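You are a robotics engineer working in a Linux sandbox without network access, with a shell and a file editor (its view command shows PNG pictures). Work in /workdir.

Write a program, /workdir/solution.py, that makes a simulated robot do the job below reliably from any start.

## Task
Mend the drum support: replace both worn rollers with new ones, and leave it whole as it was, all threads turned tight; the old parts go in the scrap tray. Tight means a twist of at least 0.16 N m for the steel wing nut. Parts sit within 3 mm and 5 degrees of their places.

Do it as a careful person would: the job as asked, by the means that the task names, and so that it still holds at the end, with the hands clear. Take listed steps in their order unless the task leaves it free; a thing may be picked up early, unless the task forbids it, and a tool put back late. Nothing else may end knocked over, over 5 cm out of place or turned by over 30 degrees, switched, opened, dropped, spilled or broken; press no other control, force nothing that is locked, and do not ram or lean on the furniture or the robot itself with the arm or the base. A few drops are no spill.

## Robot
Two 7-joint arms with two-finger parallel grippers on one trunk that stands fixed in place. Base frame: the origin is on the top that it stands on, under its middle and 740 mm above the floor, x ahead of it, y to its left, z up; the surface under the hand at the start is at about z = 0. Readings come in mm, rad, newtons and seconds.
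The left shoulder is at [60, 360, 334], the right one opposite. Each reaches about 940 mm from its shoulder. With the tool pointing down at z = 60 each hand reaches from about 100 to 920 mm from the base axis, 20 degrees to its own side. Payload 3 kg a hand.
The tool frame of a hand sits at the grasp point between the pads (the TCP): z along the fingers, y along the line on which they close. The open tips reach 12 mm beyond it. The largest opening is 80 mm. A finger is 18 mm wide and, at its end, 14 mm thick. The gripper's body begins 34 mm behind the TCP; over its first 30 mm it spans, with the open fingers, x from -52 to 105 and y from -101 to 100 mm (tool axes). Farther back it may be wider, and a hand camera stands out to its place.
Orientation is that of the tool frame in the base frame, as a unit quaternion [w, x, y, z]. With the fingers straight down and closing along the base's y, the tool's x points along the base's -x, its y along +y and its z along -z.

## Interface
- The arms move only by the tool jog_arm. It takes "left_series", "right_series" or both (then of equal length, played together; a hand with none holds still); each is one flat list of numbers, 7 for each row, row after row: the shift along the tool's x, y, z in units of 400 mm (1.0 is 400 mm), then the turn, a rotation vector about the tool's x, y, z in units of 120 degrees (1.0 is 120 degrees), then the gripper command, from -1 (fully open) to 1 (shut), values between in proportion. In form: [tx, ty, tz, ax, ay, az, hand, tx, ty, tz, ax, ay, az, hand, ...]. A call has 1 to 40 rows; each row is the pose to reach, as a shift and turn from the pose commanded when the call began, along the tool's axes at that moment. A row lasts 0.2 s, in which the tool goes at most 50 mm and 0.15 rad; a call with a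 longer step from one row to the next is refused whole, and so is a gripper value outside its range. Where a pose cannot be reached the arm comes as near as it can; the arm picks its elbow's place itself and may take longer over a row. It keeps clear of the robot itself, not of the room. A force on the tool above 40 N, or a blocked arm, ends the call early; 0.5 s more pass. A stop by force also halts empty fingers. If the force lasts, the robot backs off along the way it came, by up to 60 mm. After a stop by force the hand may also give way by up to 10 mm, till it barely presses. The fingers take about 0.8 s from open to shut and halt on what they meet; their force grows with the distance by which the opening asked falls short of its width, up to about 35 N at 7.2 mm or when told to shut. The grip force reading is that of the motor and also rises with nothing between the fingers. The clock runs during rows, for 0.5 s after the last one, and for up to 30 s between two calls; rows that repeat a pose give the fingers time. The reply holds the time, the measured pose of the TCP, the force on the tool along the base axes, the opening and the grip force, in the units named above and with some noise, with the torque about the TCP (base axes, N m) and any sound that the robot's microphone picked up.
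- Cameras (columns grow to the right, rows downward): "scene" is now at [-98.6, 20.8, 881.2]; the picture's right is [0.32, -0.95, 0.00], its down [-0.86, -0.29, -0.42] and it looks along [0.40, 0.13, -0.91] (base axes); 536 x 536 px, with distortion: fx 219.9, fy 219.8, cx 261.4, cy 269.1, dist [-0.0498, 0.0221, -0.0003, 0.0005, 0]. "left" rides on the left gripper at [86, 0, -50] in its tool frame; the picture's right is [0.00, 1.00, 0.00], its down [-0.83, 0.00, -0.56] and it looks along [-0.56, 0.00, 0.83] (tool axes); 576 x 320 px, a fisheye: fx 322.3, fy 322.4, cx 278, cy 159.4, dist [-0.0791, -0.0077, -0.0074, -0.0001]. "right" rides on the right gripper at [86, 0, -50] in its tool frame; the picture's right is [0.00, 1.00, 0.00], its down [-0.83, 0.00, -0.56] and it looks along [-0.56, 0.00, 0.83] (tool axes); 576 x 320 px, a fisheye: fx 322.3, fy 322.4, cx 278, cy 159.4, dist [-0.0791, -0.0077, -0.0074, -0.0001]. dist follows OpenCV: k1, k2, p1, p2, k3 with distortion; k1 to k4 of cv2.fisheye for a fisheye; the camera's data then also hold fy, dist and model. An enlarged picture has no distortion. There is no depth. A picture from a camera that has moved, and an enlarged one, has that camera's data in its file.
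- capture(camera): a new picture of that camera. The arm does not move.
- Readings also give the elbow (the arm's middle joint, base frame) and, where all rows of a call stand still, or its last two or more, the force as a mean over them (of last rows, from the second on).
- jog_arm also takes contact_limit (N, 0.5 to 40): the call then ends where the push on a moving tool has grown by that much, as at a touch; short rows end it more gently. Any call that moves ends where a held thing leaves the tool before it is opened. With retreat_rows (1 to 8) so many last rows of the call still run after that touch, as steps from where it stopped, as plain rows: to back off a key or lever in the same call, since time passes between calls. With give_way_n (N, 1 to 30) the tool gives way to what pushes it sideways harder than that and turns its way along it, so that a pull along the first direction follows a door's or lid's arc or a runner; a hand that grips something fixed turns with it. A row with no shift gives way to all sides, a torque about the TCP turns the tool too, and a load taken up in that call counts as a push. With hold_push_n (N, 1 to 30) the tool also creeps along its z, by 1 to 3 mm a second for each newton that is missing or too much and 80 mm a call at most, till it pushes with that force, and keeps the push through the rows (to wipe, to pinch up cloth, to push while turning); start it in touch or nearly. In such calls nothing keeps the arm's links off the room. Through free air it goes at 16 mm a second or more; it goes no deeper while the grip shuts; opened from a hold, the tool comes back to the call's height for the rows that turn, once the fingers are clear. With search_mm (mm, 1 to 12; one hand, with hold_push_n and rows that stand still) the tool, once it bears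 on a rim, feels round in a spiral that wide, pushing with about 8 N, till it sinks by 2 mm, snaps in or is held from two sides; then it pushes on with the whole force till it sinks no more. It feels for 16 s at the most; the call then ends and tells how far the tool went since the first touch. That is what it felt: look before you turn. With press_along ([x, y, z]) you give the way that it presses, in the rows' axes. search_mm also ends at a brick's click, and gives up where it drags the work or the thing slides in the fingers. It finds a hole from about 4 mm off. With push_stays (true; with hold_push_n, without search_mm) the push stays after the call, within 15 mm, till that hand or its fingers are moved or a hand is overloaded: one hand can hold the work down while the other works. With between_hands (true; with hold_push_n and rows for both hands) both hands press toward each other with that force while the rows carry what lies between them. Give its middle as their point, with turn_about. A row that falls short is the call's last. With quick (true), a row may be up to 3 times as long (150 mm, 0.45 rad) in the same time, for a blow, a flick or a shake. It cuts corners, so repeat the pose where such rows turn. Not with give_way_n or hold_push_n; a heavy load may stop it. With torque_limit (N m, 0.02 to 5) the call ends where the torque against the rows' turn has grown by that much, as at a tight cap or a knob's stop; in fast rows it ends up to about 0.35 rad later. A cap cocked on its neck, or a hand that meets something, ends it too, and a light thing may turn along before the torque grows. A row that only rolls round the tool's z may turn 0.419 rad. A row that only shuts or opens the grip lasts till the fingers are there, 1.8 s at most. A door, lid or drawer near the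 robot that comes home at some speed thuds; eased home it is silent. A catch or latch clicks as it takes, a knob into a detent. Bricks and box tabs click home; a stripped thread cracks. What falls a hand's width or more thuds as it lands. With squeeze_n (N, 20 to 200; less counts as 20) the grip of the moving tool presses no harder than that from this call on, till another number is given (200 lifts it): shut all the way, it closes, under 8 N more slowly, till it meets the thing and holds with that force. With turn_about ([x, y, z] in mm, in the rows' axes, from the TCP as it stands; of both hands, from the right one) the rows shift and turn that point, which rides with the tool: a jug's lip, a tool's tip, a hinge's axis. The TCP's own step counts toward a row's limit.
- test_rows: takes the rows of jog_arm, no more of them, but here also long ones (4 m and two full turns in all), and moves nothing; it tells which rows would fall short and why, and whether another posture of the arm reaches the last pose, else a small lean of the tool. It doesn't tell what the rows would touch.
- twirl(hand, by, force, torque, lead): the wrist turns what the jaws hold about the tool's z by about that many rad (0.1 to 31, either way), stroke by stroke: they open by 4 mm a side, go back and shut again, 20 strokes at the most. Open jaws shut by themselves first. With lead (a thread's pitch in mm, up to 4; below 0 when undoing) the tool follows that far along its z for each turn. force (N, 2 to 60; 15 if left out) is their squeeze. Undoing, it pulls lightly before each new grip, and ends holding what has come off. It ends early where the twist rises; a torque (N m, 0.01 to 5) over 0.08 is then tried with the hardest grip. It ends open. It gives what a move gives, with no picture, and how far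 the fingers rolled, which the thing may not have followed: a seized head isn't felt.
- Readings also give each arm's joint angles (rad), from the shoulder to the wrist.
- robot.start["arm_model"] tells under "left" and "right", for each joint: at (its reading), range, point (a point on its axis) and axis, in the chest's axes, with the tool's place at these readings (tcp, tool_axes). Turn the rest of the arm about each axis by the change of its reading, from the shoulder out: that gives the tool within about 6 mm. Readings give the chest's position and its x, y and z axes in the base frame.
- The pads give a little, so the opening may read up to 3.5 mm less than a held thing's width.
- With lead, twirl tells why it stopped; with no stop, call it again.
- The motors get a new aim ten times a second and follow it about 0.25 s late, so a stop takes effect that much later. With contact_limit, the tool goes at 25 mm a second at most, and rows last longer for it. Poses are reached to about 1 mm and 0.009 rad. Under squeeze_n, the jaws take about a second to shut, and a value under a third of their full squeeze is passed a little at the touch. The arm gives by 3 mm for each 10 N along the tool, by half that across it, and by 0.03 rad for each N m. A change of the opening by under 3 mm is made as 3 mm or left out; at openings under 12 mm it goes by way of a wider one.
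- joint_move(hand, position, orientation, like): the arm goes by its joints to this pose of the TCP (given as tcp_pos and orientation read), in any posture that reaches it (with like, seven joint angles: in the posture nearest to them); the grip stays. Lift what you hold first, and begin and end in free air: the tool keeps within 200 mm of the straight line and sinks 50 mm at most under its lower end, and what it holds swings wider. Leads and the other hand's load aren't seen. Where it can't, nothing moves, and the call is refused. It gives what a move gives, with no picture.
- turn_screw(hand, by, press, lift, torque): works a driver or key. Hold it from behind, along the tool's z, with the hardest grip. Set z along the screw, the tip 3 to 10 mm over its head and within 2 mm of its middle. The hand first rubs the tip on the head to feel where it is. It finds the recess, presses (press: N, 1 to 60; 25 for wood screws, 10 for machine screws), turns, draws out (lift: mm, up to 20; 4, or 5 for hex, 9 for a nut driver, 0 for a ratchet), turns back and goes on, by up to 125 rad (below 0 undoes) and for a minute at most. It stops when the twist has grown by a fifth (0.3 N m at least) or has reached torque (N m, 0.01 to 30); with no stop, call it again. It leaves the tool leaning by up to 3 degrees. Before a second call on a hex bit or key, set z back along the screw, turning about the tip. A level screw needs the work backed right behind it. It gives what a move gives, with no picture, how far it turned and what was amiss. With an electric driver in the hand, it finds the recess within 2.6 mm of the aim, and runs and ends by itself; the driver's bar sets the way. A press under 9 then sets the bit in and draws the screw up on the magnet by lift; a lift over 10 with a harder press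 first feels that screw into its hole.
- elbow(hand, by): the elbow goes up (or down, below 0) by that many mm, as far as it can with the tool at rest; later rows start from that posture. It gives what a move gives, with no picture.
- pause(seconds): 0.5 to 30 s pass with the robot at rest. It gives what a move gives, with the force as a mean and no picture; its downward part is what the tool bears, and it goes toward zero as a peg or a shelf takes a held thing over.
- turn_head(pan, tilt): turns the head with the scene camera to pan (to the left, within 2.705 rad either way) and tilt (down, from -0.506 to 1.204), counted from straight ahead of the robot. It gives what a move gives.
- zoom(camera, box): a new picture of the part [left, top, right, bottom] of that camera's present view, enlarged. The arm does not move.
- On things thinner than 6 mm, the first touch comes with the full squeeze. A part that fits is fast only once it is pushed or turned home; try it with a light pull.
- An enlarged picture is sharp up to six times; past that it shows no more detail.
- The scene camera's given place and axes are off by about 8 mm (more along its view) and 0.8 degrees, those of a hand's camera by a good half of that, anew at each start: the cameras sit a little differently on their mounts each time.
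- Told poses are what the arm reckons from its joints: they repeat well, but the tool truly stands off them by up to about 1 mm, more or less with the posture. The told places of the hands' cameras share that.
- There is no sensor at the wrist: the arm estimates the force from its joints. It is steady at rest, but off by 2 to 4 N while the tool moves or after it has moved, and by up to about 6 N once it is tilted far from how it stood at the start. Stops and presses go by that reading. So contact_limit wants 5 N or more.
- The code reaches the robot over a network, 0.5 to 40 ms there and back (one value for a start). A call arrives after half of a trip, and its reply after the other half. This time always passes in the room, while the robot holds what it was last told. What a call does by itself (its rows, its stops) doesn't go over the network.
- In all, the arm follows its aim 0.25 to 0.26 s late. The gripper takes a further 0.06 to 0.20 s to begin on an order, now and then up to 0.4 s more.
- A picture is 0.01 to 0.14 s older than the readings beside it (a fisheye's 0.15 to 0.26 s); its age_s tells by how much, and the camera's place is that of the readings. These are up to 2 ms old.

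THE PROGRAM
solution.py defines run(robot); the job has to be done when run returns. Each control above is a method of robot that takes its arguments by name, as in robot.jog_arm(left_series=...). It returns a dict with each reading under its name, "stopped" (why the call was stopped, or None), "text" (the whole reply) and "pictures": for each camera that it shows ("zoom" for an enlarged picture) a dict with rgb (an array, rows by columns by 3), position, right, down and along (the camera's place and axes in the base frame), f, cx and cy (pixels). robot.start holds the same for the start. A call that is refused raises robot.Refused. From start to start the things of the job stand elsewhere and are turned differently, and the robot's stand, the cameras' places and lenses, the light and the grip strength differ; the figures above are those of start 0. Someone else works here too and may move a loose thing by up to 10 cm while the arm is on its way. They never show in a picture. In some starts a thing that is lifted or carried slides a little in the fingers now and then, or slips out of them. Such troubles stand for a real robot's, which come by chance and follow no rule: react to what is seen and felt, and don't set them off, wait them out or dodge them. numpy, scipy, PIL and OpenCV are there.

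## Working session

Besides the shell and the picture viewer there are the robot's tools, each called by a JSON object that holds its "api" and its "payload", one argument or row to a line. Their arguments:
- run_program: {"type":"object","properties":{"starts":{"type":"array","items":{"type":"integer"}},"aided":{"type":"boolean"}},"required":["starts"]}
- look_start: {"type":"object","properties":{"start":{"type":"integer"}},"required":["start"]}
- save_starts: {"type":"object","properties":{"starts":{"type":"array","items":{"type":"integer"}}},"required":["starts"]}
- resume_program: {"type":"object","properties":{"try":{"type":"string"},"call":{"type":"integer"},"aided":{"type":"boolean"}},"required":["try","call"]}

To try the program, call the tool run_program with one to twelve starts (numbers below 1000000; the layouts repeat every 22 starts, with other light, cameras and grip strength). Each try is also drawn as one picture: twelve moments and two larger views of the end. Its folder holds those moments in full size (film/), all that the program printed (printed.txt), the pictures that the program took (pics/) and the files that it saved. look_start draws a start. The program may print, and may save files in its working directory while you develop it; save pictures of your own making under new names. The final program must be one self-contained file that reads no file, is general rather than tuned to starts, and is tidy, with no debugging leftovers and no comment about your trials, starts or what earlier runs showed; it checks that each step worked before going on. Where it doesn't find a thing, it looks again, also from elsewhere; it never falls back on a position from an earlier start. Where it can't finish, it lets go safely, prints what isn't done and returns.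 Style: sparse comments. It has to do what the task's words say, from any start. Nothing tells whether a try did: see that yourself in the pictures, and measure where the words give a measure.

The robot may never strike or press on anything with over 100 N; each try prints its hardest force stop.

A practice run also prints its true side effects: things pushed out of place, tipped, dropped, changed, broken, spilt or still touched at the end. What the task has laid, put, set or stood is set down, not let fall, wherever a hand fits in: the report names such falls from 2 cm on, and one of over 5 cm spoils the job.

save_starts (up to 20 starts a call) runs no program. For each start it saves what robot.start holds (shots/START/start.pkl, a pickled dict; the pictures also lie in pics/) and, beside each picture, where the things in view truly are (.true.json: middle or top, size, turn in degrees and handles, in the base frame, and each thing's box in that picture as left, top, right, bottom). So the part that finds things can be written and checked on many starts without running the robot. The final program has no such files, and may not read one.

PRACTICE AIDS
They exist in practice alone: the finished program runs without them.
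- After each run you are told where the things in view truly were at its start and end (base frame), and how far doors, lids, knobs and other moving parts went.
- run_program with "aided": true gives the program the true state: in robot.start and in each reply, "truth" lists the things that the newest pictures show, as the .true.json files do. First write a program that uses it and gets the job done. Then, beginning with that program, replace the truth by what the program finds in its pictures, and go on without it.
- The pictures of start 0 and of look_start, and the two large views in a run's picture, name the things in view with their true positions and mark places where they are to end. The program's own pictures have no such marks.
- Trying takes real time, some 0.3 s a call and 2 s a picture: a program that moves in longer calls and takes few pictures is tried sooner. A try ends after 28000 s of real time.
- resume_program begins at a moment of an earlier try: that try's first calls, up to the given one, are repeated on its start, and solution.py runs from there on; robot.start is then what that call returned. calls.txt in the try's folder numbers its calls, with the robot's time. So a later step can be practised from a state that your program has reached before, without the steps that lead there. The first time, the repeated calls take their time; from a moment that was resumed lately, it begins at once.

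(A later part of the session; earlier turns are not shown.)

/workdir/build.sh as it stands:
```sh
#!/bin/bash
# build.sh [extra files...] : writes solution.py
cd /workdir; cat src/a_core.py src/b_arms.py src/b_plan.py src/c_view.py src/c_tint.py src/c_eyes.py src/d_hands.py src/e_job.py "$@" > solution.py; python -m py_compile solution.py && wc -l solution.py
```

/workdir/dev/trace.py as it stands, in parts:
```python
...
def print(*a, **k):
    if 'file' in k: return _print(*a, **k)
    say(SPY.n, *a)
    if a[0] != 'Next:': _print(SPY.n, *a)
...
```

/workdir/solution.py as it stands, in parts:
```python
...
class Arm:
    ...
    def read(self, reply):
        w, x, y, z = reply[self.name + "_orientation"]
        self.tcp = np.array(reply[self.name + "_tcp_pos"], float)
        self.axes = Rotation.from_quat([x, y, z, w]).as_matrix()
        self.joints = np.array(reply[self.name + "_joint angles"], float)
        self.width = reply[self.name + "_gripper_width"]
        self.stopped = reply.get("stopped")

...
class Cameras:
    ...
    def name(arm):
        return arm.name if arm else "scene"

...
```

{"api": "run_program", "payload": {
  "starts": [212,33,38,39,40,41,42,43],
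  "aided": true
}}

```text
start 212: the program ran to its end; ended at 1038 s after 632 calls; force stops 0; side effects: none; picture: runs/046_start212/film.png
truly, at the start (base frame, mm): new roller middle [173.0, 204.0, 15.0], turned -4.0 degrees; spacer sleeve middle [315.0, 360.0, 67.0], turned -90.0 degrees; new roller middle [405.0, -191.0, 15.0], turned 85.0 degrees; tie bar middle [315.0, 270.0, 86.0], turned -90.0 degrees; idler pulley middle [360.0, 270.0, 37.0], turned -90.0 degrees; steel wing nut middle [315.0, 360.0, 92.0], turned -90.0 degrees; steel wing nut middle [315.0, 180.0, 92.0], turned -90.0 degrees; pulley clip middle [360.0, 270.0, 52.0], turned -90.0 degrees; worn roller middle [315.0, 360.0, 43.0], turned -90.0 degrees; worn roller middle [315.0, 180.0, 43.0], turned -90.0 degrees; drum scrap top [437.0, 561.0, 4.0], turned -81.0 degrees; drum support leaflet middle [609.0, 195.0, 133.0], turned -97.0 degrees; scrap tray middle [437.0, 561.0, 18.0], turned -81.0 degrees
truly, at the end (base frame, mm): new roller middle [315.0, 180.0, 43.0], turned 109.0 degrees; spacer sleeve middle [315.0, 360.0, 67.0], turned -15.0 degrees; new roller middle [314.0, 360.0, 43.0], turned 33.0 degrees; tie bar middle [315.0, 271.0, 86.0], turned -90.0 degrees; idler pulley middle [360.0, 270.0, 37.0], turned -90.0 degrees; steel wing nut middle [315.0, 360.0, 92.0], turned -91.0 degrees; steel wing nut middle [315.0, 180.0, 92.0], turned 88.0 degrees; pulley clip middle [360.0, 270.0, 52.0], turned -90.0 degrees; worn roller middle [432.0, 595.0, 19.0], turned -150.0 degrees; worn roller middle [442.0, 529.0, 19.0], turned 91.0 degrees; drum scrap top [438.0, 561.0, 4.0], turned -81.0 degrees
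309 Setback: the worn roller slipped out of the left hand
337 Setback: the worn roller is slipping out of the left hand
629 The drum support is mended.

start 33: the program ran to its end; ended at 1180 s after 676 calls; force stops 0; side effects: none; picture: runs/046_start33/film.png
truly, at the start (base frame, mm): new roller middle [358.0, -3.0, 15.0], turned 88.0 degrees; spacer sleeve middle [407.0, 244.0, 67.0], turned -135.0 degrees; new roller middle [177.0, -35.0, 15.0], turned 121.0 degrees; spacer sleeve middle [279.0, 117.0, 67.0], turned -135.0 degrees; tie bar middle [343.0, 180.0, 86.0], turned -135.0 degrees; idler pulley middle [375.0, 148.0, 37.0], turned -135.0 degrees; steel wing nut middle [407.0, 244.0, 92.0], turned -135.0 degrees; steel wing nut middle [279.0, 117.0, 92.0], turned -135.0 degrees; pulley clip middle [375.0, 148.0, 52.0], turned -135.0 degrees; worn roller middle [407.0, 244.0, 43.0], turned -135.0 degrees; worn roller middle [279.0, 117.0, 43.0], turned -135.0 degrees; drum scrap top [493.0, 426.0, 4.0], turned -155.0 degrees; drum support leaflet middle [535.0, -70.0, 133.0], turned -137.0 degrees; scrap tray middle [493.0, 426.0, 18.0], turned -155.0 degrees
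truly, at the end (base frame, mm): new roller middle [279.0, 117.0, 43.0], turned 118.0 degrees; new roller middle [407.0, 243.0, 43.0], turned 116.0 degrees; spacer sleeve middle [279.0, 116.0, 67.0], turned -142.0 degrees; tie bar middle [343.0, 181.0, 86.0], turned -135.0 degrees; idler pulley middle [375.0, 148.0, 37.0], turned -135.0 degrees; steel wing nut middle [407.0, 244.0, 92.0], turned -137.0 degrees; steel wing nut middle [279.0, 117.0, 92.0], turned -136.0 degrees; pulley clip middle [375.0, 148.0, 52.0], turned -135.0 degrees; worn roller middle [460.0, 409.0, 19.0], turned 155.0 degrees; worn roller middle [520.0, 439.0, 19.0], turned -20.0 degrees; drum scrap top [493.0, 426.0, 4.0], turned -155.0 degrees
109 Setback: the wing nut slipped out of the left hand
350 Setback: the new roller is not where it was
544 Setback: the wing nut slipped out of the left hand
673 The drum support is mended.

start 38: the program ran to its end; ended at 986 s after 570 calls; force stops 0; side effects: none; picture: runs/046_start38/film.png
truly, at the start (base frame, mm): new roller middle [234.0, -21.0, 15.0], turned 103.0 degrees; spacer sleeve middle [407.0, 244.0, 67.0], turned -135.0 degrees; new roller middle [131.0, 102.0, 15.0], turned -25.0 degrees; spacer sleeve middle [279.0, 117.0, 67.0], turned -135.0 degrees; tie bar middle [343.0, 180.0, 86.0], turned -135.0 degrees; idler pulley middle [375.0, 148.0, 37.0], turned -135.0 degrees; steel wing nut middle [407.0, 244.0, 92.0], turned -135.0 degrees; steel wing nut middle [279.0, 117.0, 92.0], turned -135.0 degrees; pulley clip middle [375.0, 148.0, 52.0], turned -135.0 degrees; worn roller middle [407.0, 244.0, 43.0], turned -135.0 degrees; worn roller middle [279.0, 117.0, 43.0], turned -135.0 degrees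; drum scrap top [483.0, 476.0, 4.0], turned -167.0 degrees; drum support leaflet middle [619.0, 40.0, 133.0], turned -129.0 degrees; scrap tray middle [483.0, 476.0, 18.0], turned -167.0 degrees
truly, at the end (base frame, mm): new roller middle [279.0, 117.0, 43.0], turned 103.0 degrees; spacer sleeve middle [407.0, 244.0, 67.0], turned 106.0 degrees; new roller middle [407.0, 244.0, 43.0], turned -25.0 degrees; spacer sleeve middle [280.0, 117.0, 67.0], turned 141.0 degrees; tie bar middle [343.0, 180.0, 86.0], turned -135.0 degrees; idler pulley middle [375.0, 148.0, 37.0], turned -135.0 degrees; steel wing nut middle [407.0, 244.0, 92.0], turned 27.0 degrees; steel wing nut middle [279.0, 117.0, 92.0], turned -153.0 degrees; pulley clip middle [375.0, 148.0, 52.0], turned -135.0 degrees; worn roller middle [452.0, 468.0, 19.0], turned -11.0 degrees; worn roller middle [513.0, 483.0, 19.0], turned 163.0 degrees; drum scrap top [483.0, 476.0, 4.0], turned -167.0 degrees
567 The drum support is mended.

start 39: the program ran to its end; ended at 1311 s after 741 calls; force stops 0; side effects: none; picture: runs/046_start39/film.png
truly, at the start (base frame, mm): new roller middle [224.0, 232.0, 15.0], turned -91.0 degrees; spacer sleeve middle [407.0, 244.0, 67.0], turned -135.0 degrees; new roller middle [238.0, 18.0, 15.0], turned -45.0 degrees; spacer sleeve middle [279.0, 117.0, 67.0], turned -135.0 degrees; tie bar middle [343.0, 180.0, 86.0], turned -135.0 degrees; idler pulley middle [375.0, 148.0, 37.0], turned -135.0 degrees; steel wing nut middle [407.0, 244.0, 92.0], turned -135.0 degrees; steel wing nut middle [279.0, 117.0, 92.0], turned -135.0 degrees; pulley clip middle [375.0, 148.0, 52.0], turned -135.0 degrees; worn roller middle [407.0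, 244.0, 43.0], turned -135.0 degrees; worn roller middle [279.0, 117.0, 43.0], turned -135.0 degrees; drum scrap top [652.0, 353.0, 4.0], turned -151.0 degrees; drum support leaflet middle [519.0, -9.0, 133.0], turned -135.0 degrees; scrap tray middle [652.0, 353.0, 18.0], turned -151.0 degrees
truly, at the end (base frame, mm): new roller middle [279.0, 117.0, 43.0], turned -91.0 degrees; spacer sleeve middle [407.0, 243.0, 67.0], turned 30.0 degrees; new roller middle [406.0, 243.0, 43.0], turned -45.0 degrees; tie bar middle [343.0, 180.0, 86.0], turned -135.0 degrees; idler pulley middle [375.0, 148.0, 37.0], turned -135.0 degrees; steel wing nut middle [407.0, 244.0, 92.0], turned -137.0 degrees; steel wing nut middle [279.0, 117.0, 92.0], turned 28.0 degrees; pulley clip middle [375.0, 148.0, 52.0], turned -135.0 degrees; worn roller middle [623.0, 336.0, 19.0], turned -156.0 degrees; worn roller middle [679.0, 366.0, 19.0], turned -111.0 degrees; drum scrap top [653.0, 353.0, 4.0], turned -151.0 degrees
241 Setback: the worn roller is slipping out of the left hand
328 Setback: the worn roller slipped out of the left hand
547 Setback: the wing nut slipped out of the left hand
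739 The drum support is mended.

start 40: the program ran to its end; ended at 976 s after 550 calls; force stops 0; side effects: none; picture: runs/046_start40/film.png
truly, at the start (base frame, mm): new roller middle [163.0, 191.0, 15.0], turned -131.0 degrees; spacer sleeve middle [407.0, 244.0, 67.0], turned -135.0 degrees; new roller middle [164.0, -25.0, 15.0], turned 148.0 degrees; spacer sleeve middle [279.0, 117.0, 67.0], turned -135.0 degrees; tie bar middle [343.0, 180.0, 86.0], turned -135.0 degrees; idler pulley middle [375.0, 148.0, 37.0], turned -135.0 degrees; steel wing nut middle [407.0, 244.0, 92.0], turned -135.0 degrees; steel wing nut middle [279.0, 117.0, 92.0], turned -135.0 degrees; pulley clip middle [375.0, 148.0, 52.0], turned -135.0 degrees; worn roller middle [407.0, 244.0, 43.0], turned -135.0 degrees; worn roller middle [279.0, 117.0, 43.0], turned -135.0 degrees; drum scrap top [527.0, 429.0, 4.0], turned -99.0 degrees; drum support leaflet middle [594.0, 62.0, 133.0], turned -122.0 degrees; scrap tray middle [527.0, 429.0, 18.0], turned -99.0 degrees
truly, at the end (base frame, mm): new roller middle [407.0, 244.0, 43.0], turned -132.0 degrees; new roller middle [279.0, 117.0, 43.0], turned 148.0 degrees; tie bar middle [343.0, 181.0, 86.0], turned -135.0 degrees; idler pulley middle [375.0, 148.0, 37.0], turned -135.0 degrees; steel wing nut middle [407.0, 244.0, 92.0], turned -136.0 degrees; steel wing nut middle [279.0, 117.0, 92.0], turned -136.0 degrees; pulley clip middle [375.0, 148.0, 52.0], turned -135.0 degrees; worn roller middle [522.0, 393.0, 19.0], turned 48.0 degrees; worn roller middle [534.0, 459.0, 19.0], turned 48.0 degrees; drum scrap top [527.0, 429.0, 4.0], turned -99.0 degrees
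547 The drum support is mended.

start 41: the program ran to its end; ended at 931 s after 538 calls; force stops 0; side effects: none; picture: runs/046_start41/film.png
truly, at the start (base frame, mm): new roller middle [145.0, 79.0, 15.0], turned 96.0 degrees; spacer sleeve middle [407.0, 244.0, 67.0], turned -135.0 degrees; new roller middle [270.0, -87.0, 15.0], turned -70.0 degrees; spacer sleeve middle [279.0, 117.0, 67.0], turned -135.0 degrees; tie bar middle [343.0, 180.0, 86.0], turned -135.0 degrees; idler pulley middle [375.0, 148.0, 37.0], turned -135.0 degrees; steel wing nut middle [407.0, 244.0, 92.0], turned -135.0 degrees; steel wing nut middle [279.0, 117.0, 92.0], turned -135.0 degrees; pulley clip middle [375.0, 148.0, 52.0], turned -135.0 degrees; worn roller middle [407.0, 244.0, 43.0], turned -135.0 degrees; worn roller middle [279.0, 117.0, 43.0], turned -135.0 degrees; drum scrap top [598.0, 429.0, 4.0], turned -141.0 degrees; drum support leaflet middle [632.0, 41.0, 133.0], turned -119.0 degrees; scrap tray middle [598.0, 429.0, 18.0], turned -141.0 degrees
truly, at the end (base frame, mm): new roller middle [280.0, 117.0, 43.0], turned 96.0 degrees; spacer sleeve middle [406.0, 244.0, 67.0], turned -113.0 degrees; new roller middle [407.0, 243.0, 43.0], turned -70.0 degrees; spacer sleeve middle [280.0, 117.0, 67.0], turned 112.0 degrees; tie bar middle [343.0, 180.0, 86.0], turned -135.0 degrees; idler pulley middle [375.0, 148.0, 37.0], turned -135.0 degrees; steel wing nut middle [407.0, 244.0, 92.0], turned 44.0 degrees; steel wing nut middle [279.0, 117.0, 92.0], turned -137.0 degrees; pulley clip middle [375.0, 148.0, 52.0], turned -135.0 degrees; worn roller middle [571.0, 406.0, 19.0], turned -130.0 degrees; worn roller middle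 [622.0, 448.0, 19.0], turned -65.0 degrees; drum scrap top [599.0, 429.0, 4.0], turned -141.0 degrees
536 The drum support is mended.

start 42: the program ran to its end; ended at 994 s after 554 calls; force stops 0; side effects: none; picture: runs/046_start42/film.png
truly, at the start (base frame, mm): new roller middle [96.0, 69.0, 15.0], turned -12.0 degrees; spacer sleeve middle [407.0, 244.0, 67.0], turned -135.0 degrees; new roller middle [90.0, -61.0, 15.0], turned 106.0 degrees; spacer sleeve middle [279.0, 117.0, 67.0], turned -135.0 degrees; tie bar middle [343.0, 180.0, 86.0], turned -135.0 degrees; idler pulley middle [375.0, 148.0, 37.0], turned -135.0 degrees; steel wing nut middle [407.0, 244.0, 92.0], turned -135.0 degrees; steel wing nut middle [279.0, 117.0, 92.0], turned -135.0 degrees; pulley clip middle [375.0, 148.0, 52.0], turned -135.0 degrees; worn roller middle [407.0, 244.0, 43.0], turned -135.0 degrees; worn roller middle [279.0, 117.0, 43.0], turned -135.0 degrees; drum scrap top [439.0, 451.0, 4.0], turned -153.0 degrees; drum support leaflet middle [578.0, 65.0, 133.0], turned -133.0 degrees; scrap tray middle [439.0, 451.0, 18.0], turned -153.0 degrees
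truly, at the end (base frame, mm): new roller middle [280.0, 117.0, 43.0], turned -11.0 degrees; spacer sleeve middle [407.0, 244.0, 67.0], turned 173.0 degrees; new roller middle [407.0, 244.0, 43.0], turned 106.0 degrees; spacer sleeve middle [279.0, 117.0, 67.0], turned -1.0 degrees; tie bar middle [343.0, 181.0, 86.0], turned -135.0 degrees; idler pulley middle [375.0, 148.0, 37.0], turned -135.0 degrees; steel wing nut middle [407.0, 244.0, 92.0], turned 44.0 degrees; steel wing nut middle [279.0, 117.0, 92.0], turned -136.0 degrees; pulley clip middle [375.0, 148.0, 52.0], turned -135.0 degrees; worn roller middle [471.0, 467.0, 19.0], turned -137.0 degrees; worn roller middle [413.0, 439.0, 19.0], turned -66.0 degrees; drum scrap top [439.0, 451.0, 4.0], turned -153.0 degrees
552 The drum support is mended.

start 43: the program ran to its end; ended at 926 s after 547 calls; force stops 0; side effects: none; picture: runs/046_start43/film.png
truly, at the start (base frame, mm): new roller middle [308.0, -332.0, 15.0], turned 139.0 degrees; spacer sleeve middle [322.0, -159.0, 67.0], turned -45.0 degrees; new roller middle [615.0, -396.0, 15.0], turned 85.0 degrees; spacer sleeve middle [449.0, -286.0, 67.0], turned -45.0 degrees; tie bar middle [385.0, -223.0, 86.0], turned -45.0 degrees; idler pulley middle [417.0, -191.0, 37.0], turned -45.0 degrees; steel wing nut middle [322.0, -159.0, 92.0], turned -45.0 degrees; steel wing nut middle [449.0, -286.0, 92.0], turned -45.0 degrees; pulley clip middle [417.0, -191.0, 52.0], turned -45.0 degrees; worn roller middle [322.0, -159.0, 43.0], turned -45.0 degrees; worn roller middle [449.0, -286.0, 43.0], turned -45.0 degrees; drum scrap top [200.0, -1.0, 4.0], turned -9.0 degrees; drum support leaflet middle [669.0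, -113.0, 133.0], turned -55.0 degrees
truly, at the end (base frame, mm): new roller middle [322.0, -160.0, 43.0], turned 139.0 degrees; spacer sleeve middle [322.0, -158.0, 67.0], turned -39.0 degrees; new roller middle [449.0, -286.0, 43.0], turned 85.0 degrees; tie bar middle [385.0, -222.0, 86.0], turned -45.0 degrees; idler pulley middle [417.0, -191.0, 37.0], turned -45.0 degrees; steel wing nut middle [322.0, -159.0, 92.0], turned 134.0 degrees; steel wing nut middle [449.0, -286.0, 92.0], turned -46.0 degrees; pulley clip middle [417.0, -191.0, 52.0], turned -45.0 degrees; worn roller middle [233.0, -7.0, 19.0], turned -31.0 degrees; worn roller middle [170.0, 4.0, 19.0], turned -42.0 degrees; drum scrap top [200.0, -1.0, 4.0], turned -9.0 degrees
544 The drum support is mended.
```

```bash
cd /workdir; python dev/rep.py 046
```

```text
== runs/046_start33 {'cal': 0.68, 'tray': 0.53, 'spot': 0.5, 'held': 0.48, 'whole': 0.52} 
    stop 109 stopped in row 5 (left hand): the held thing left the tool; the commanded pose is now the measured one
    109 Setback: the wing nut slipped out of the left hand
    109 Next: find the wing nut
    inspect 130 True [398.6, 225.0, 95.0] tilt 27 err [-0.4, 0.0, -0.0] true tilt 27 post None
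    130 Next: stand the wing nut on the table
    inspect 155 True [567.4, 286.7, 11.0] tilt 0 err [-1.6, -0.3, -0.0] true tilt 0 post None
    lower 241 3.7
    spot 350 False 0.1 0.0 [176.1, -35.2, 15.0] tilt 0 err [73.1, -28.2, 0.0] true tilt 0
    350 Setback: the new roller is not where it was
    351 Next: find the new roller
    inspect 373 True [102.4, -7.7, 15.0] tilt 0 err [-0.6, -0.7, 0.0] true tilt 0 post None
    lower 464 3.3
    stop 544 stopped in row 6 (left hand): the held thing left the tool; the commanded pose is now the measured one
    544 Setback: the wing nut slipped out of the left hand
    545 Next: find the wing nut
    inspect 564 True [502.8, 205.0, 10.2] tilt 91 err [-0.2, -1.0, 0.2] true tilt 90 post None
    564 Next: stand the wing nut on the table
    lower 578 -3.3
    inspect 592 True [574.2, 285.8, 11.0] tilt 0 err [-0.8, -0.2, -0.0] true tilt 0 post None
== runs/046_start38 {'cal': 0.7, 'tray': 0.61, 'spot': 0.53, 'held': 0.47, 'whole': 0.55} 
    lower 324 52.4
    lower 346 52.5
    lower 424 6.3
    lower 497 5.5
== runs/046_start39 {'cal': 0.72, 'tray': 0.6, 'spot': 0.46, 'held': 0.47, 'whole': 0.53} 
    stop 241 stopped in row 6 (left hand): the held thing left the tool; the commanded pose is now the measured one
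    241 Setback: the worn roller is slipping out of the left hand
    lower 242 76.7
    245 Next: find the worn roller
    inspect 267 True [405.9, 243.0, 43.2] tilt 0 err [-0.1, -1.0, 0.2] true tilt 0 post 0
    stop 328 stopped in row 5 (left hand): the held thing left the tool; the commanded pose is now the measured one
    SOUND 328 heard: thud
    328 Setback: the worn roller slipped out of the left hand
    328 Next: find the worn roller
    inspect 352 True [219.2, -52.3, 15.0] tilt 0 err [-0.8, -1.3, 0.0] true tilt 0 post None
    lower 409 51.4
    stop 547 stopped in row 5 (left hand): the held thing left the tool; the commanded pose is now the measured one
    547 Setback: the wing nut slipped out of the left hand
    548 Next: find the wing nut
    inspect 570 False [424.0, 463.5, 11.0] tilt 0 err [-21.0, -23.5, 3.0] true tilt 127 post None
    inspect 580 True [445.0, 485.2, 8.7] tilt 127 err [-0.0, -1.8, 0.7] true tilt 127 post None
    580 Next: stand the wing nut on the table
    inspect 605 True [429.5, 380.6, 8.6] tilt 127 err [-0.5, -1.4, 0.6] true tilt 127 post None
    605 Next: stand the wing nut on the table
    inspect 630 True [441.0, 378.2, 10.1] tilt 91 err [0.0, -0.8, 0.1] true tilt 90 post None
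    630 Next: stand the wing nut on the table
    inspect 654 True [439.1, 393.9, 11.0] tilt 0 err [-0.9, -1.1, -0.0] true tilt 0 post None
    lower 670 5.5
== runs/046_start40 {'cal': 0.7, 'tray': 0.62, 'spot': 0.56, 'held': 0.45, 'whole': 0.53} 
    lower 319 51.7
== runs/046_start41 {'cal': 0.7, 'tray': 0.56, 'spot': 0.54, 'held': 0.47, 'whole': 0.52} 
== runs/046_start42 {'cal': 0.69, 'tray': 0.56, 'spot': 0.55, 'held': 0.47, 'whole': 0.6} 
    lower 321 51.9
    lower 380 21.3
== runs/046_start43 {'cal': 0.72, 'tray': 0.61, 'spot': 0.58, 'held': 0.53, 'whole': 0.59} 
== runs/046_start212 {'cal': 0.66, 'tray': 0.54, 'spot': 0.59, 'held': 0.55, 'whole': 0.57} 
    test 10 right hand would fall short: row 4, 5 (row 4: the arm would meet the other arm; short by 18.0 mm and 0.0 rad; no clear posture reaches the last pose from here;
    test 11 right hand would fall short: row 4, 5 (row 4: the arm would meet the other arm; short by 18.0 mm and 0.0 rad; no clear posture reaches the last pose from here;
    test 244 right hand would fall short: row 2, 3, 4 (row 2: the arm would meet the other arm; short by 27.0 mm and 0.07 rad; another posture of the arm reaches the last po
    test 245 right hand would fall short: row 4 (row 4: the arm would meet the other arm; short by 12.0 mm and 0.052 rad; another posture of the arm reaches the last pose)
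    stop 309 stopped in row 5 (left hand): the held thing left the tool; the commanded pose is now the measured one
    SOUND 309 heard: thud
    309 Setback: the worn roller slipped out of the left hand
    309 Next: find the worn roller
    inspect 327 True [386.0, 24.2, 15.0] tilt 0 err [-1.0, -0.8, 0.0] true tilt 0 post None
    stop 337 stopped in row 5 (left hand): the held thing left the tool; the commanded pose is now the measured one
    337 Setback: the worn roller is slipping out of the left hand
    338 Next: find the worn roller
    inspect 362 True [384.6, 25.9, 15.0] tilt 0 err [-0.4, -1.1, 0.0] true tilt 0 post None
    lower 401 51.4
```

View /workdir/runs/046_start40/film.png

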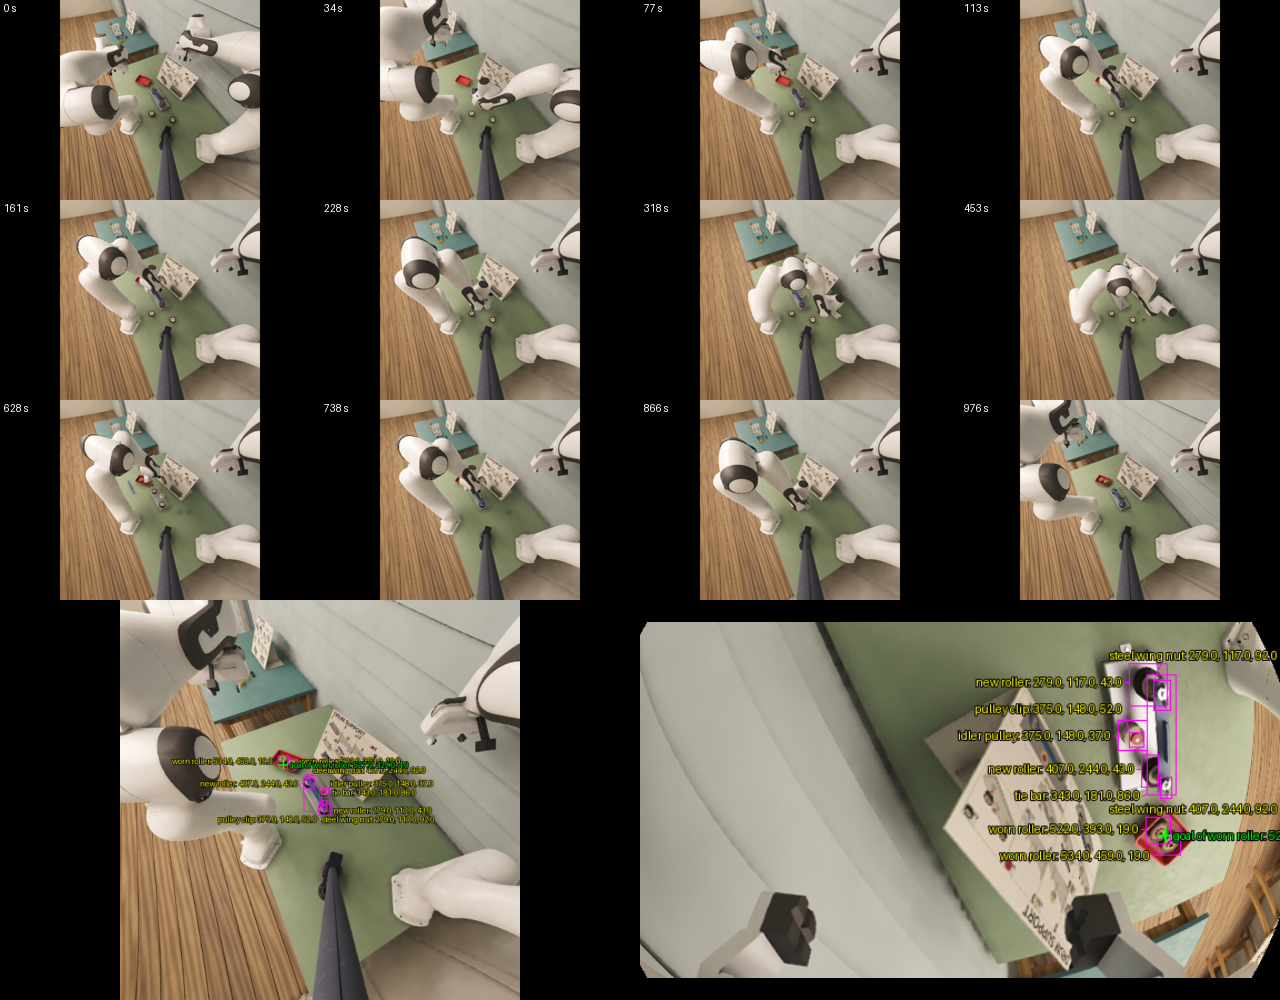

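```bash
cd /workdir; cat mont.py; ls runs/046_start40/pics/*.png | tail -8; ls runs/046_start40
```

```text
import sys
from PIL import Image
out=sys.argv[1]; nc=int(sys.argv[2]); sc=float(sys.argv[3]); fs=sys.argv[4:]
ims=[Image.open(f).convert('RGB') for f in fs]
ims=[im.resize((int(im.width*sc),int(im.height*sc)),Image.LANCZOS) for im in ims]
w=max(i.width for i in ims);h=max(i.height for i in ims)
W=Image.new('RGB',(w*nc,h*((len(ims)+nc-1)//nc)))
for i,im in enumerate(ims): W.paste(im,((i%nc)*w,(i//nc)*h))
W.save(out)
runs/046_start40/pics/519_zoom.png
runs/046_start40/pics/528_zoom.png
runs/046_start40/pics/589_zoom.png
runs/046_start40/pics/592_zoom.png
runs/046_start40/pics/597_left.png
runs/046_start40/pics/598_zoom.png
runs/046_start40/pics/601_left.png
runs/046_start40/pics/602_zoom.png
calls.txt
film
film.png
log.json
pics
printed.txt
solution.py
trace.txt
```

```bash
cd /workdir; python mont.py /tmp/m.png 2 1 runs/046_start40/pics/{589,592}_zoom.png; python -c "
from PIL import Image; print(Image.open('/tmp/m.png').size)"
```

```text
(1152, 576)
```

View /tmp/m.png

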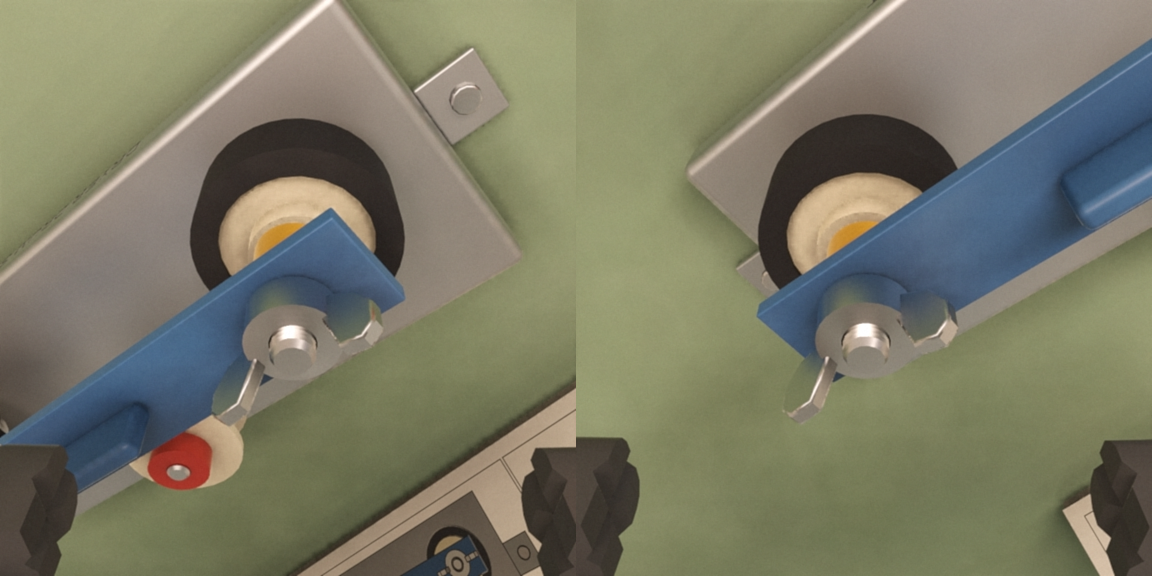

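```bash
cd /workdir; cp -r src src_v3; ./build.sh; python - <<'EOF'
import ast,re,collections
src=open('solution.py').read(); t=ast.parse(src)
loads=collections.Counter()
for n in ast.walk(t):
    if isinstance(n,ast.Name) and isinstance(n.ctx,ast.Load): loads[n.id]+=1
    if isinstance(n,ast.Attribute) and isinstance(n.ctx,ast.Load): loads[n.attr]+=1
for n in ast.walk(t):
    if isinstance(n,(ast.FunctionDef,ast.ClassDef)) and not loads[n.name] and not n.name.startswith('__'): print('unused def',n.name)
    if isinstance(n,(ast.Import,ast.ImportFrom)):
        for a in n.names:
            if not loads[a.asname or a.name]: print('unused import',a.name)
    if isinstance(n,ast.Attribute) and isinstance(n.ctx,ast.Store) and not loads[n.attr]: print('unused attr',n.attr,n.lineno)
    if isinstance(n,ast.FunctionDef):
        st={m.id for m in ast.walk(n) if isinstance(m,ast.Name) and isinstance(m.ctx,ast.Store)}|{a.arg for a in n.args.args}
        ld={m.id for m in ast.walk(n) if isinstance(m,ast.Name) and isinstance(m.ctx,ast.Load)}
        if st-ld-{'_','self'}: print('unused local',n.name,st-ld-{'_','self'})
for n in t.body:
    if isinstance(n,ast.Assign):
        for m in ast.walk(n):
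            if isinstance(m,ast.Name) and isinstance(m.ctx,ast.Store) and not loads[m.id]: print('unused global',m.id)
L=src.split('\n'); print(collections.Counter(min(len(l)//10*10,170) for l in L if len(l)>120))
print(re.findall(r'(?i).*(?:trial|truth|start \d|open\(|pickle|debug).*',src))
print([l.strip() for l in L if '#' in l and '# --' not in l])
EOF
```

```text
2140 solution.py
unused local apparent {'axes'}
unused global _
Counter({120: 34, 130: 10, 140: 5})
[]
["FLAT = PI / 8  # between a nut's wings and the flats of its hub", 'LEANS = (-0.35, 0.8)  # as far as the hand can lean just above the table', "# The boxes of the hand's body and camera in the tool's frame, each with how coarsely it may be sampled.", "# grip: height of the TCP over the part's foot; seat: height of that foot on the support.", "self.support, self.parked = None, False  # the support is where this arm's own camera found it", "self.ground = np.zeros((0, 4))  # x, y, bare radius, distance from the table's edge", 'self.snags = {arm: [] for arm in arms}  # poses that the hand did not get to', '# The robot itself keeps the arms apart, so a way need only be about as far from the other as its ends are.', 'turn -= np.sign(turn) * PI / 2  # too far for one go: first onto the side of its hub', 'return scores / len(views) - 0.04 * np.maximum(-lowest - 4, 0)  # nothing lies below the table top', "# Bounds on log red/green, log blue/green and log green, each counted from the table's own.", '# One picture tells little along its line of sight, or along the bar.', 'self.lift(arm, contact_limit=12)  # the jaws may have shut on a post instead']
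```

```bash
cd /workdir; awk 'length>124 {print FILENAME":"FNR": "$0}' src/*.py
```

```text
src/a_core.py:247:     profile = np.array([(9, 3.2), (14.8, 5.5), (20.5, 11), (21.4, 19), (18.4, 22), (13.2, 21.1), (9.6, 11.1), (7.3, 4.4), (9, 3.2)])
src/b_plan.py:52:                                 clearance([HAND_BODY], (self.support.tips() - tcp) @ axes, 5), clearance(self.trunk, balls, 15)], 0)
src/b_plan.py:161:         score = 5 * np.minimum(space, 60) - flat_distance(places, self.support.centre) - 80 * shared - 6 * np.maximum(worst, 0)
src/b_plan.py:234:                               merit - 2 * min(short, 8) - 2 * depth - 0.1 * abs(anchor[0]) - 0.5 * anchor[2]) for each in turns_of([yaw], 2 * PI)]
src/c_eyes.py:57:         pixels = views[0].project(room.ground[(room.off_shoulders(room.ground) < 850) & (room.ground[:, 3] > 20), :3] * (1, 1, 0))
src/c_eyes.py:122:         score, place, yaw = locate(views, LEAFLET_SWATCHES, coarse[(room.ground[:, 2] < 1) & (room.ground[:, 3] > 30)], yaws[30:])
src/c_eyes.py:189:             axes = match(views, NUT.shape, spin(np.arange(24) * PI / 24), centre, np.zeros((1, 3)), [0.5, 0.5, 0.5, 0.003, 0.003, 0.2])[0][1]
src/c_eyes.py:201:             return match([view], Tray.SHAPE, spin(yaw + span(0.08, 0.02)), place + Tray.SHAPE.middle, grid(span(20, 1.5), span(20, 1.5), [0]),
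src/c_eyes.py:249:         score, seen_axes, seen = match([view], kind.shape, turns, centre, grid(span(10, 1), span(2, 1), span(10, 1)) @ frame.T,
src/c_eyes.py:267:             _, score = fit_edges(lambda shift: [(view, stack, axes, support.post(post) + shift) for view in views], [1, 1, 1], (2, 1.5, 1.2))
src/c_eyes.py:300:         results = match(views, kind.shape, turns, centre, shifts, [5, 5, 5, 0.3, 0.3, 0.3], solids, pitch, 6, finest=min(pitch, 1.5))
src/c_eyes.py:301:         return max(((self.credit(views, kind, *result, solids), *result[1:]) for result in results), key=lambda result: result[0])
src/c_tint.py:86:     ("paper", on_sheet([-203, 203], np.linspace(15, 285, 6))), ("table", on_sheet(np.linspace(-190, 190, 9), [0]) - (0, 10, 0)),
src/c_tint.py:87:     ("table", on_sheet([-222, 222], np.linspace(0, 120, 5))), ("paper", on_sheet(np.linspace(-150, 150, 4), [60, 130, 200, 280]))]
src/c_tint.py:124:     values = np.concatenate([sample(tint(view, kind.tint), view.project(points))[view.shows(points, solids)] for view in views])
src/c_tint.py:132:     votes = np.array([sample(evidence(view, kind, known), view.project(places[:, None] + probes)).mean(1) for view in views])
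src/c_view.py:50:                 close = np.interp(steps, np.arange(0, far, 10), solid(probe)) < np.linalg.norm(near - near[0], axis=1).max() + 15
src/c_view.py:66:         rgb = cv2.remap(smooth, self.project(plane).astype(np.float32), None, cv2.INTER_LINEAR, borderMode=cv2.BORDER_REPLICATE)
src/c_view.py:128:         slopes = np.stack([small.project(points + step) - pixels for step in np.eye(3)] + [pixels + 0.5], -1).astype(np.float32)
src/c_view.py:174:             moved = np.array([other.project(at + points @ turned.T) for other, _, turned, at in (each[i] for each in nudged)])
src/c_view.py:220:         return [(view.corrected(found[3:]), stack, spin(true.yaw + PI * (1 - post)), true.post(post)) for view, post in sights]
src/c_view.py:228:         _, axes, place = match([view], stack, turns, place + stack.middle, shifts.reshape(-1, 3), [5, 5, 5, 0.01, 0.01, 0.05], pitch=1.3)[0]
src/d_hands.py:125:         """Pinch a bar that lies on its side so that it stands on edge, and tip it onto its foot. True if this arm has tried."""
src/d_hands.py:187:         load, hand = (points @ tool_axes([0, 0, 0, 0, lean]).T for points in (arm.load_points(), hand_points(arm.width, 20)))
src/d_hands.py:190:         for yaws in np.array([[along], [yaw], [yaw + 0.8], [yaw - 0.8]]) if kind is BAR else [np.arange(-5.0, 5.0, PI / 24)]:
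src/d_hands.py:205:                 if doubts == 5 or self.eyes.is_bare(arm, spot + np.vstack([outline * (1, 1, 0), grid(span(36, 6), span(36, 6), [0])])):
src/d_hands.py:283:         scores = np.minimum(np.minimum(starts - low, high - PI - starts), 0.4) + np.minimum(into, 1.7) - 3 * np.maximum(into - 2.9, 0)
src/d_hands.py:348:         spots = tray.centre + grid([-38, -34, -30, 30, 34, 38] if inside else [-35, 35], [0], [Tray.FLOOR]) @ spin(tray.yaw).T
src/e_job.py:27:         sleeves, self.worn = ([Part(kind, support.post(i) + UP * kind.seat, 0.0, i) for i in (0, 1)] for kind in (SLEEVE, WORN))
src/e_job.py:45:         ways = [(arm, WORN._replace(lean=lean)) for lean in (0.0, 0.42) for arm in (self.worker, self.room.other(self.worker))]
src/e_job.py:82:         groups = [[other] for other in near if other.post is None and depth < 2] + [near + mounted] * bool(set(near) & set(mounted))
```

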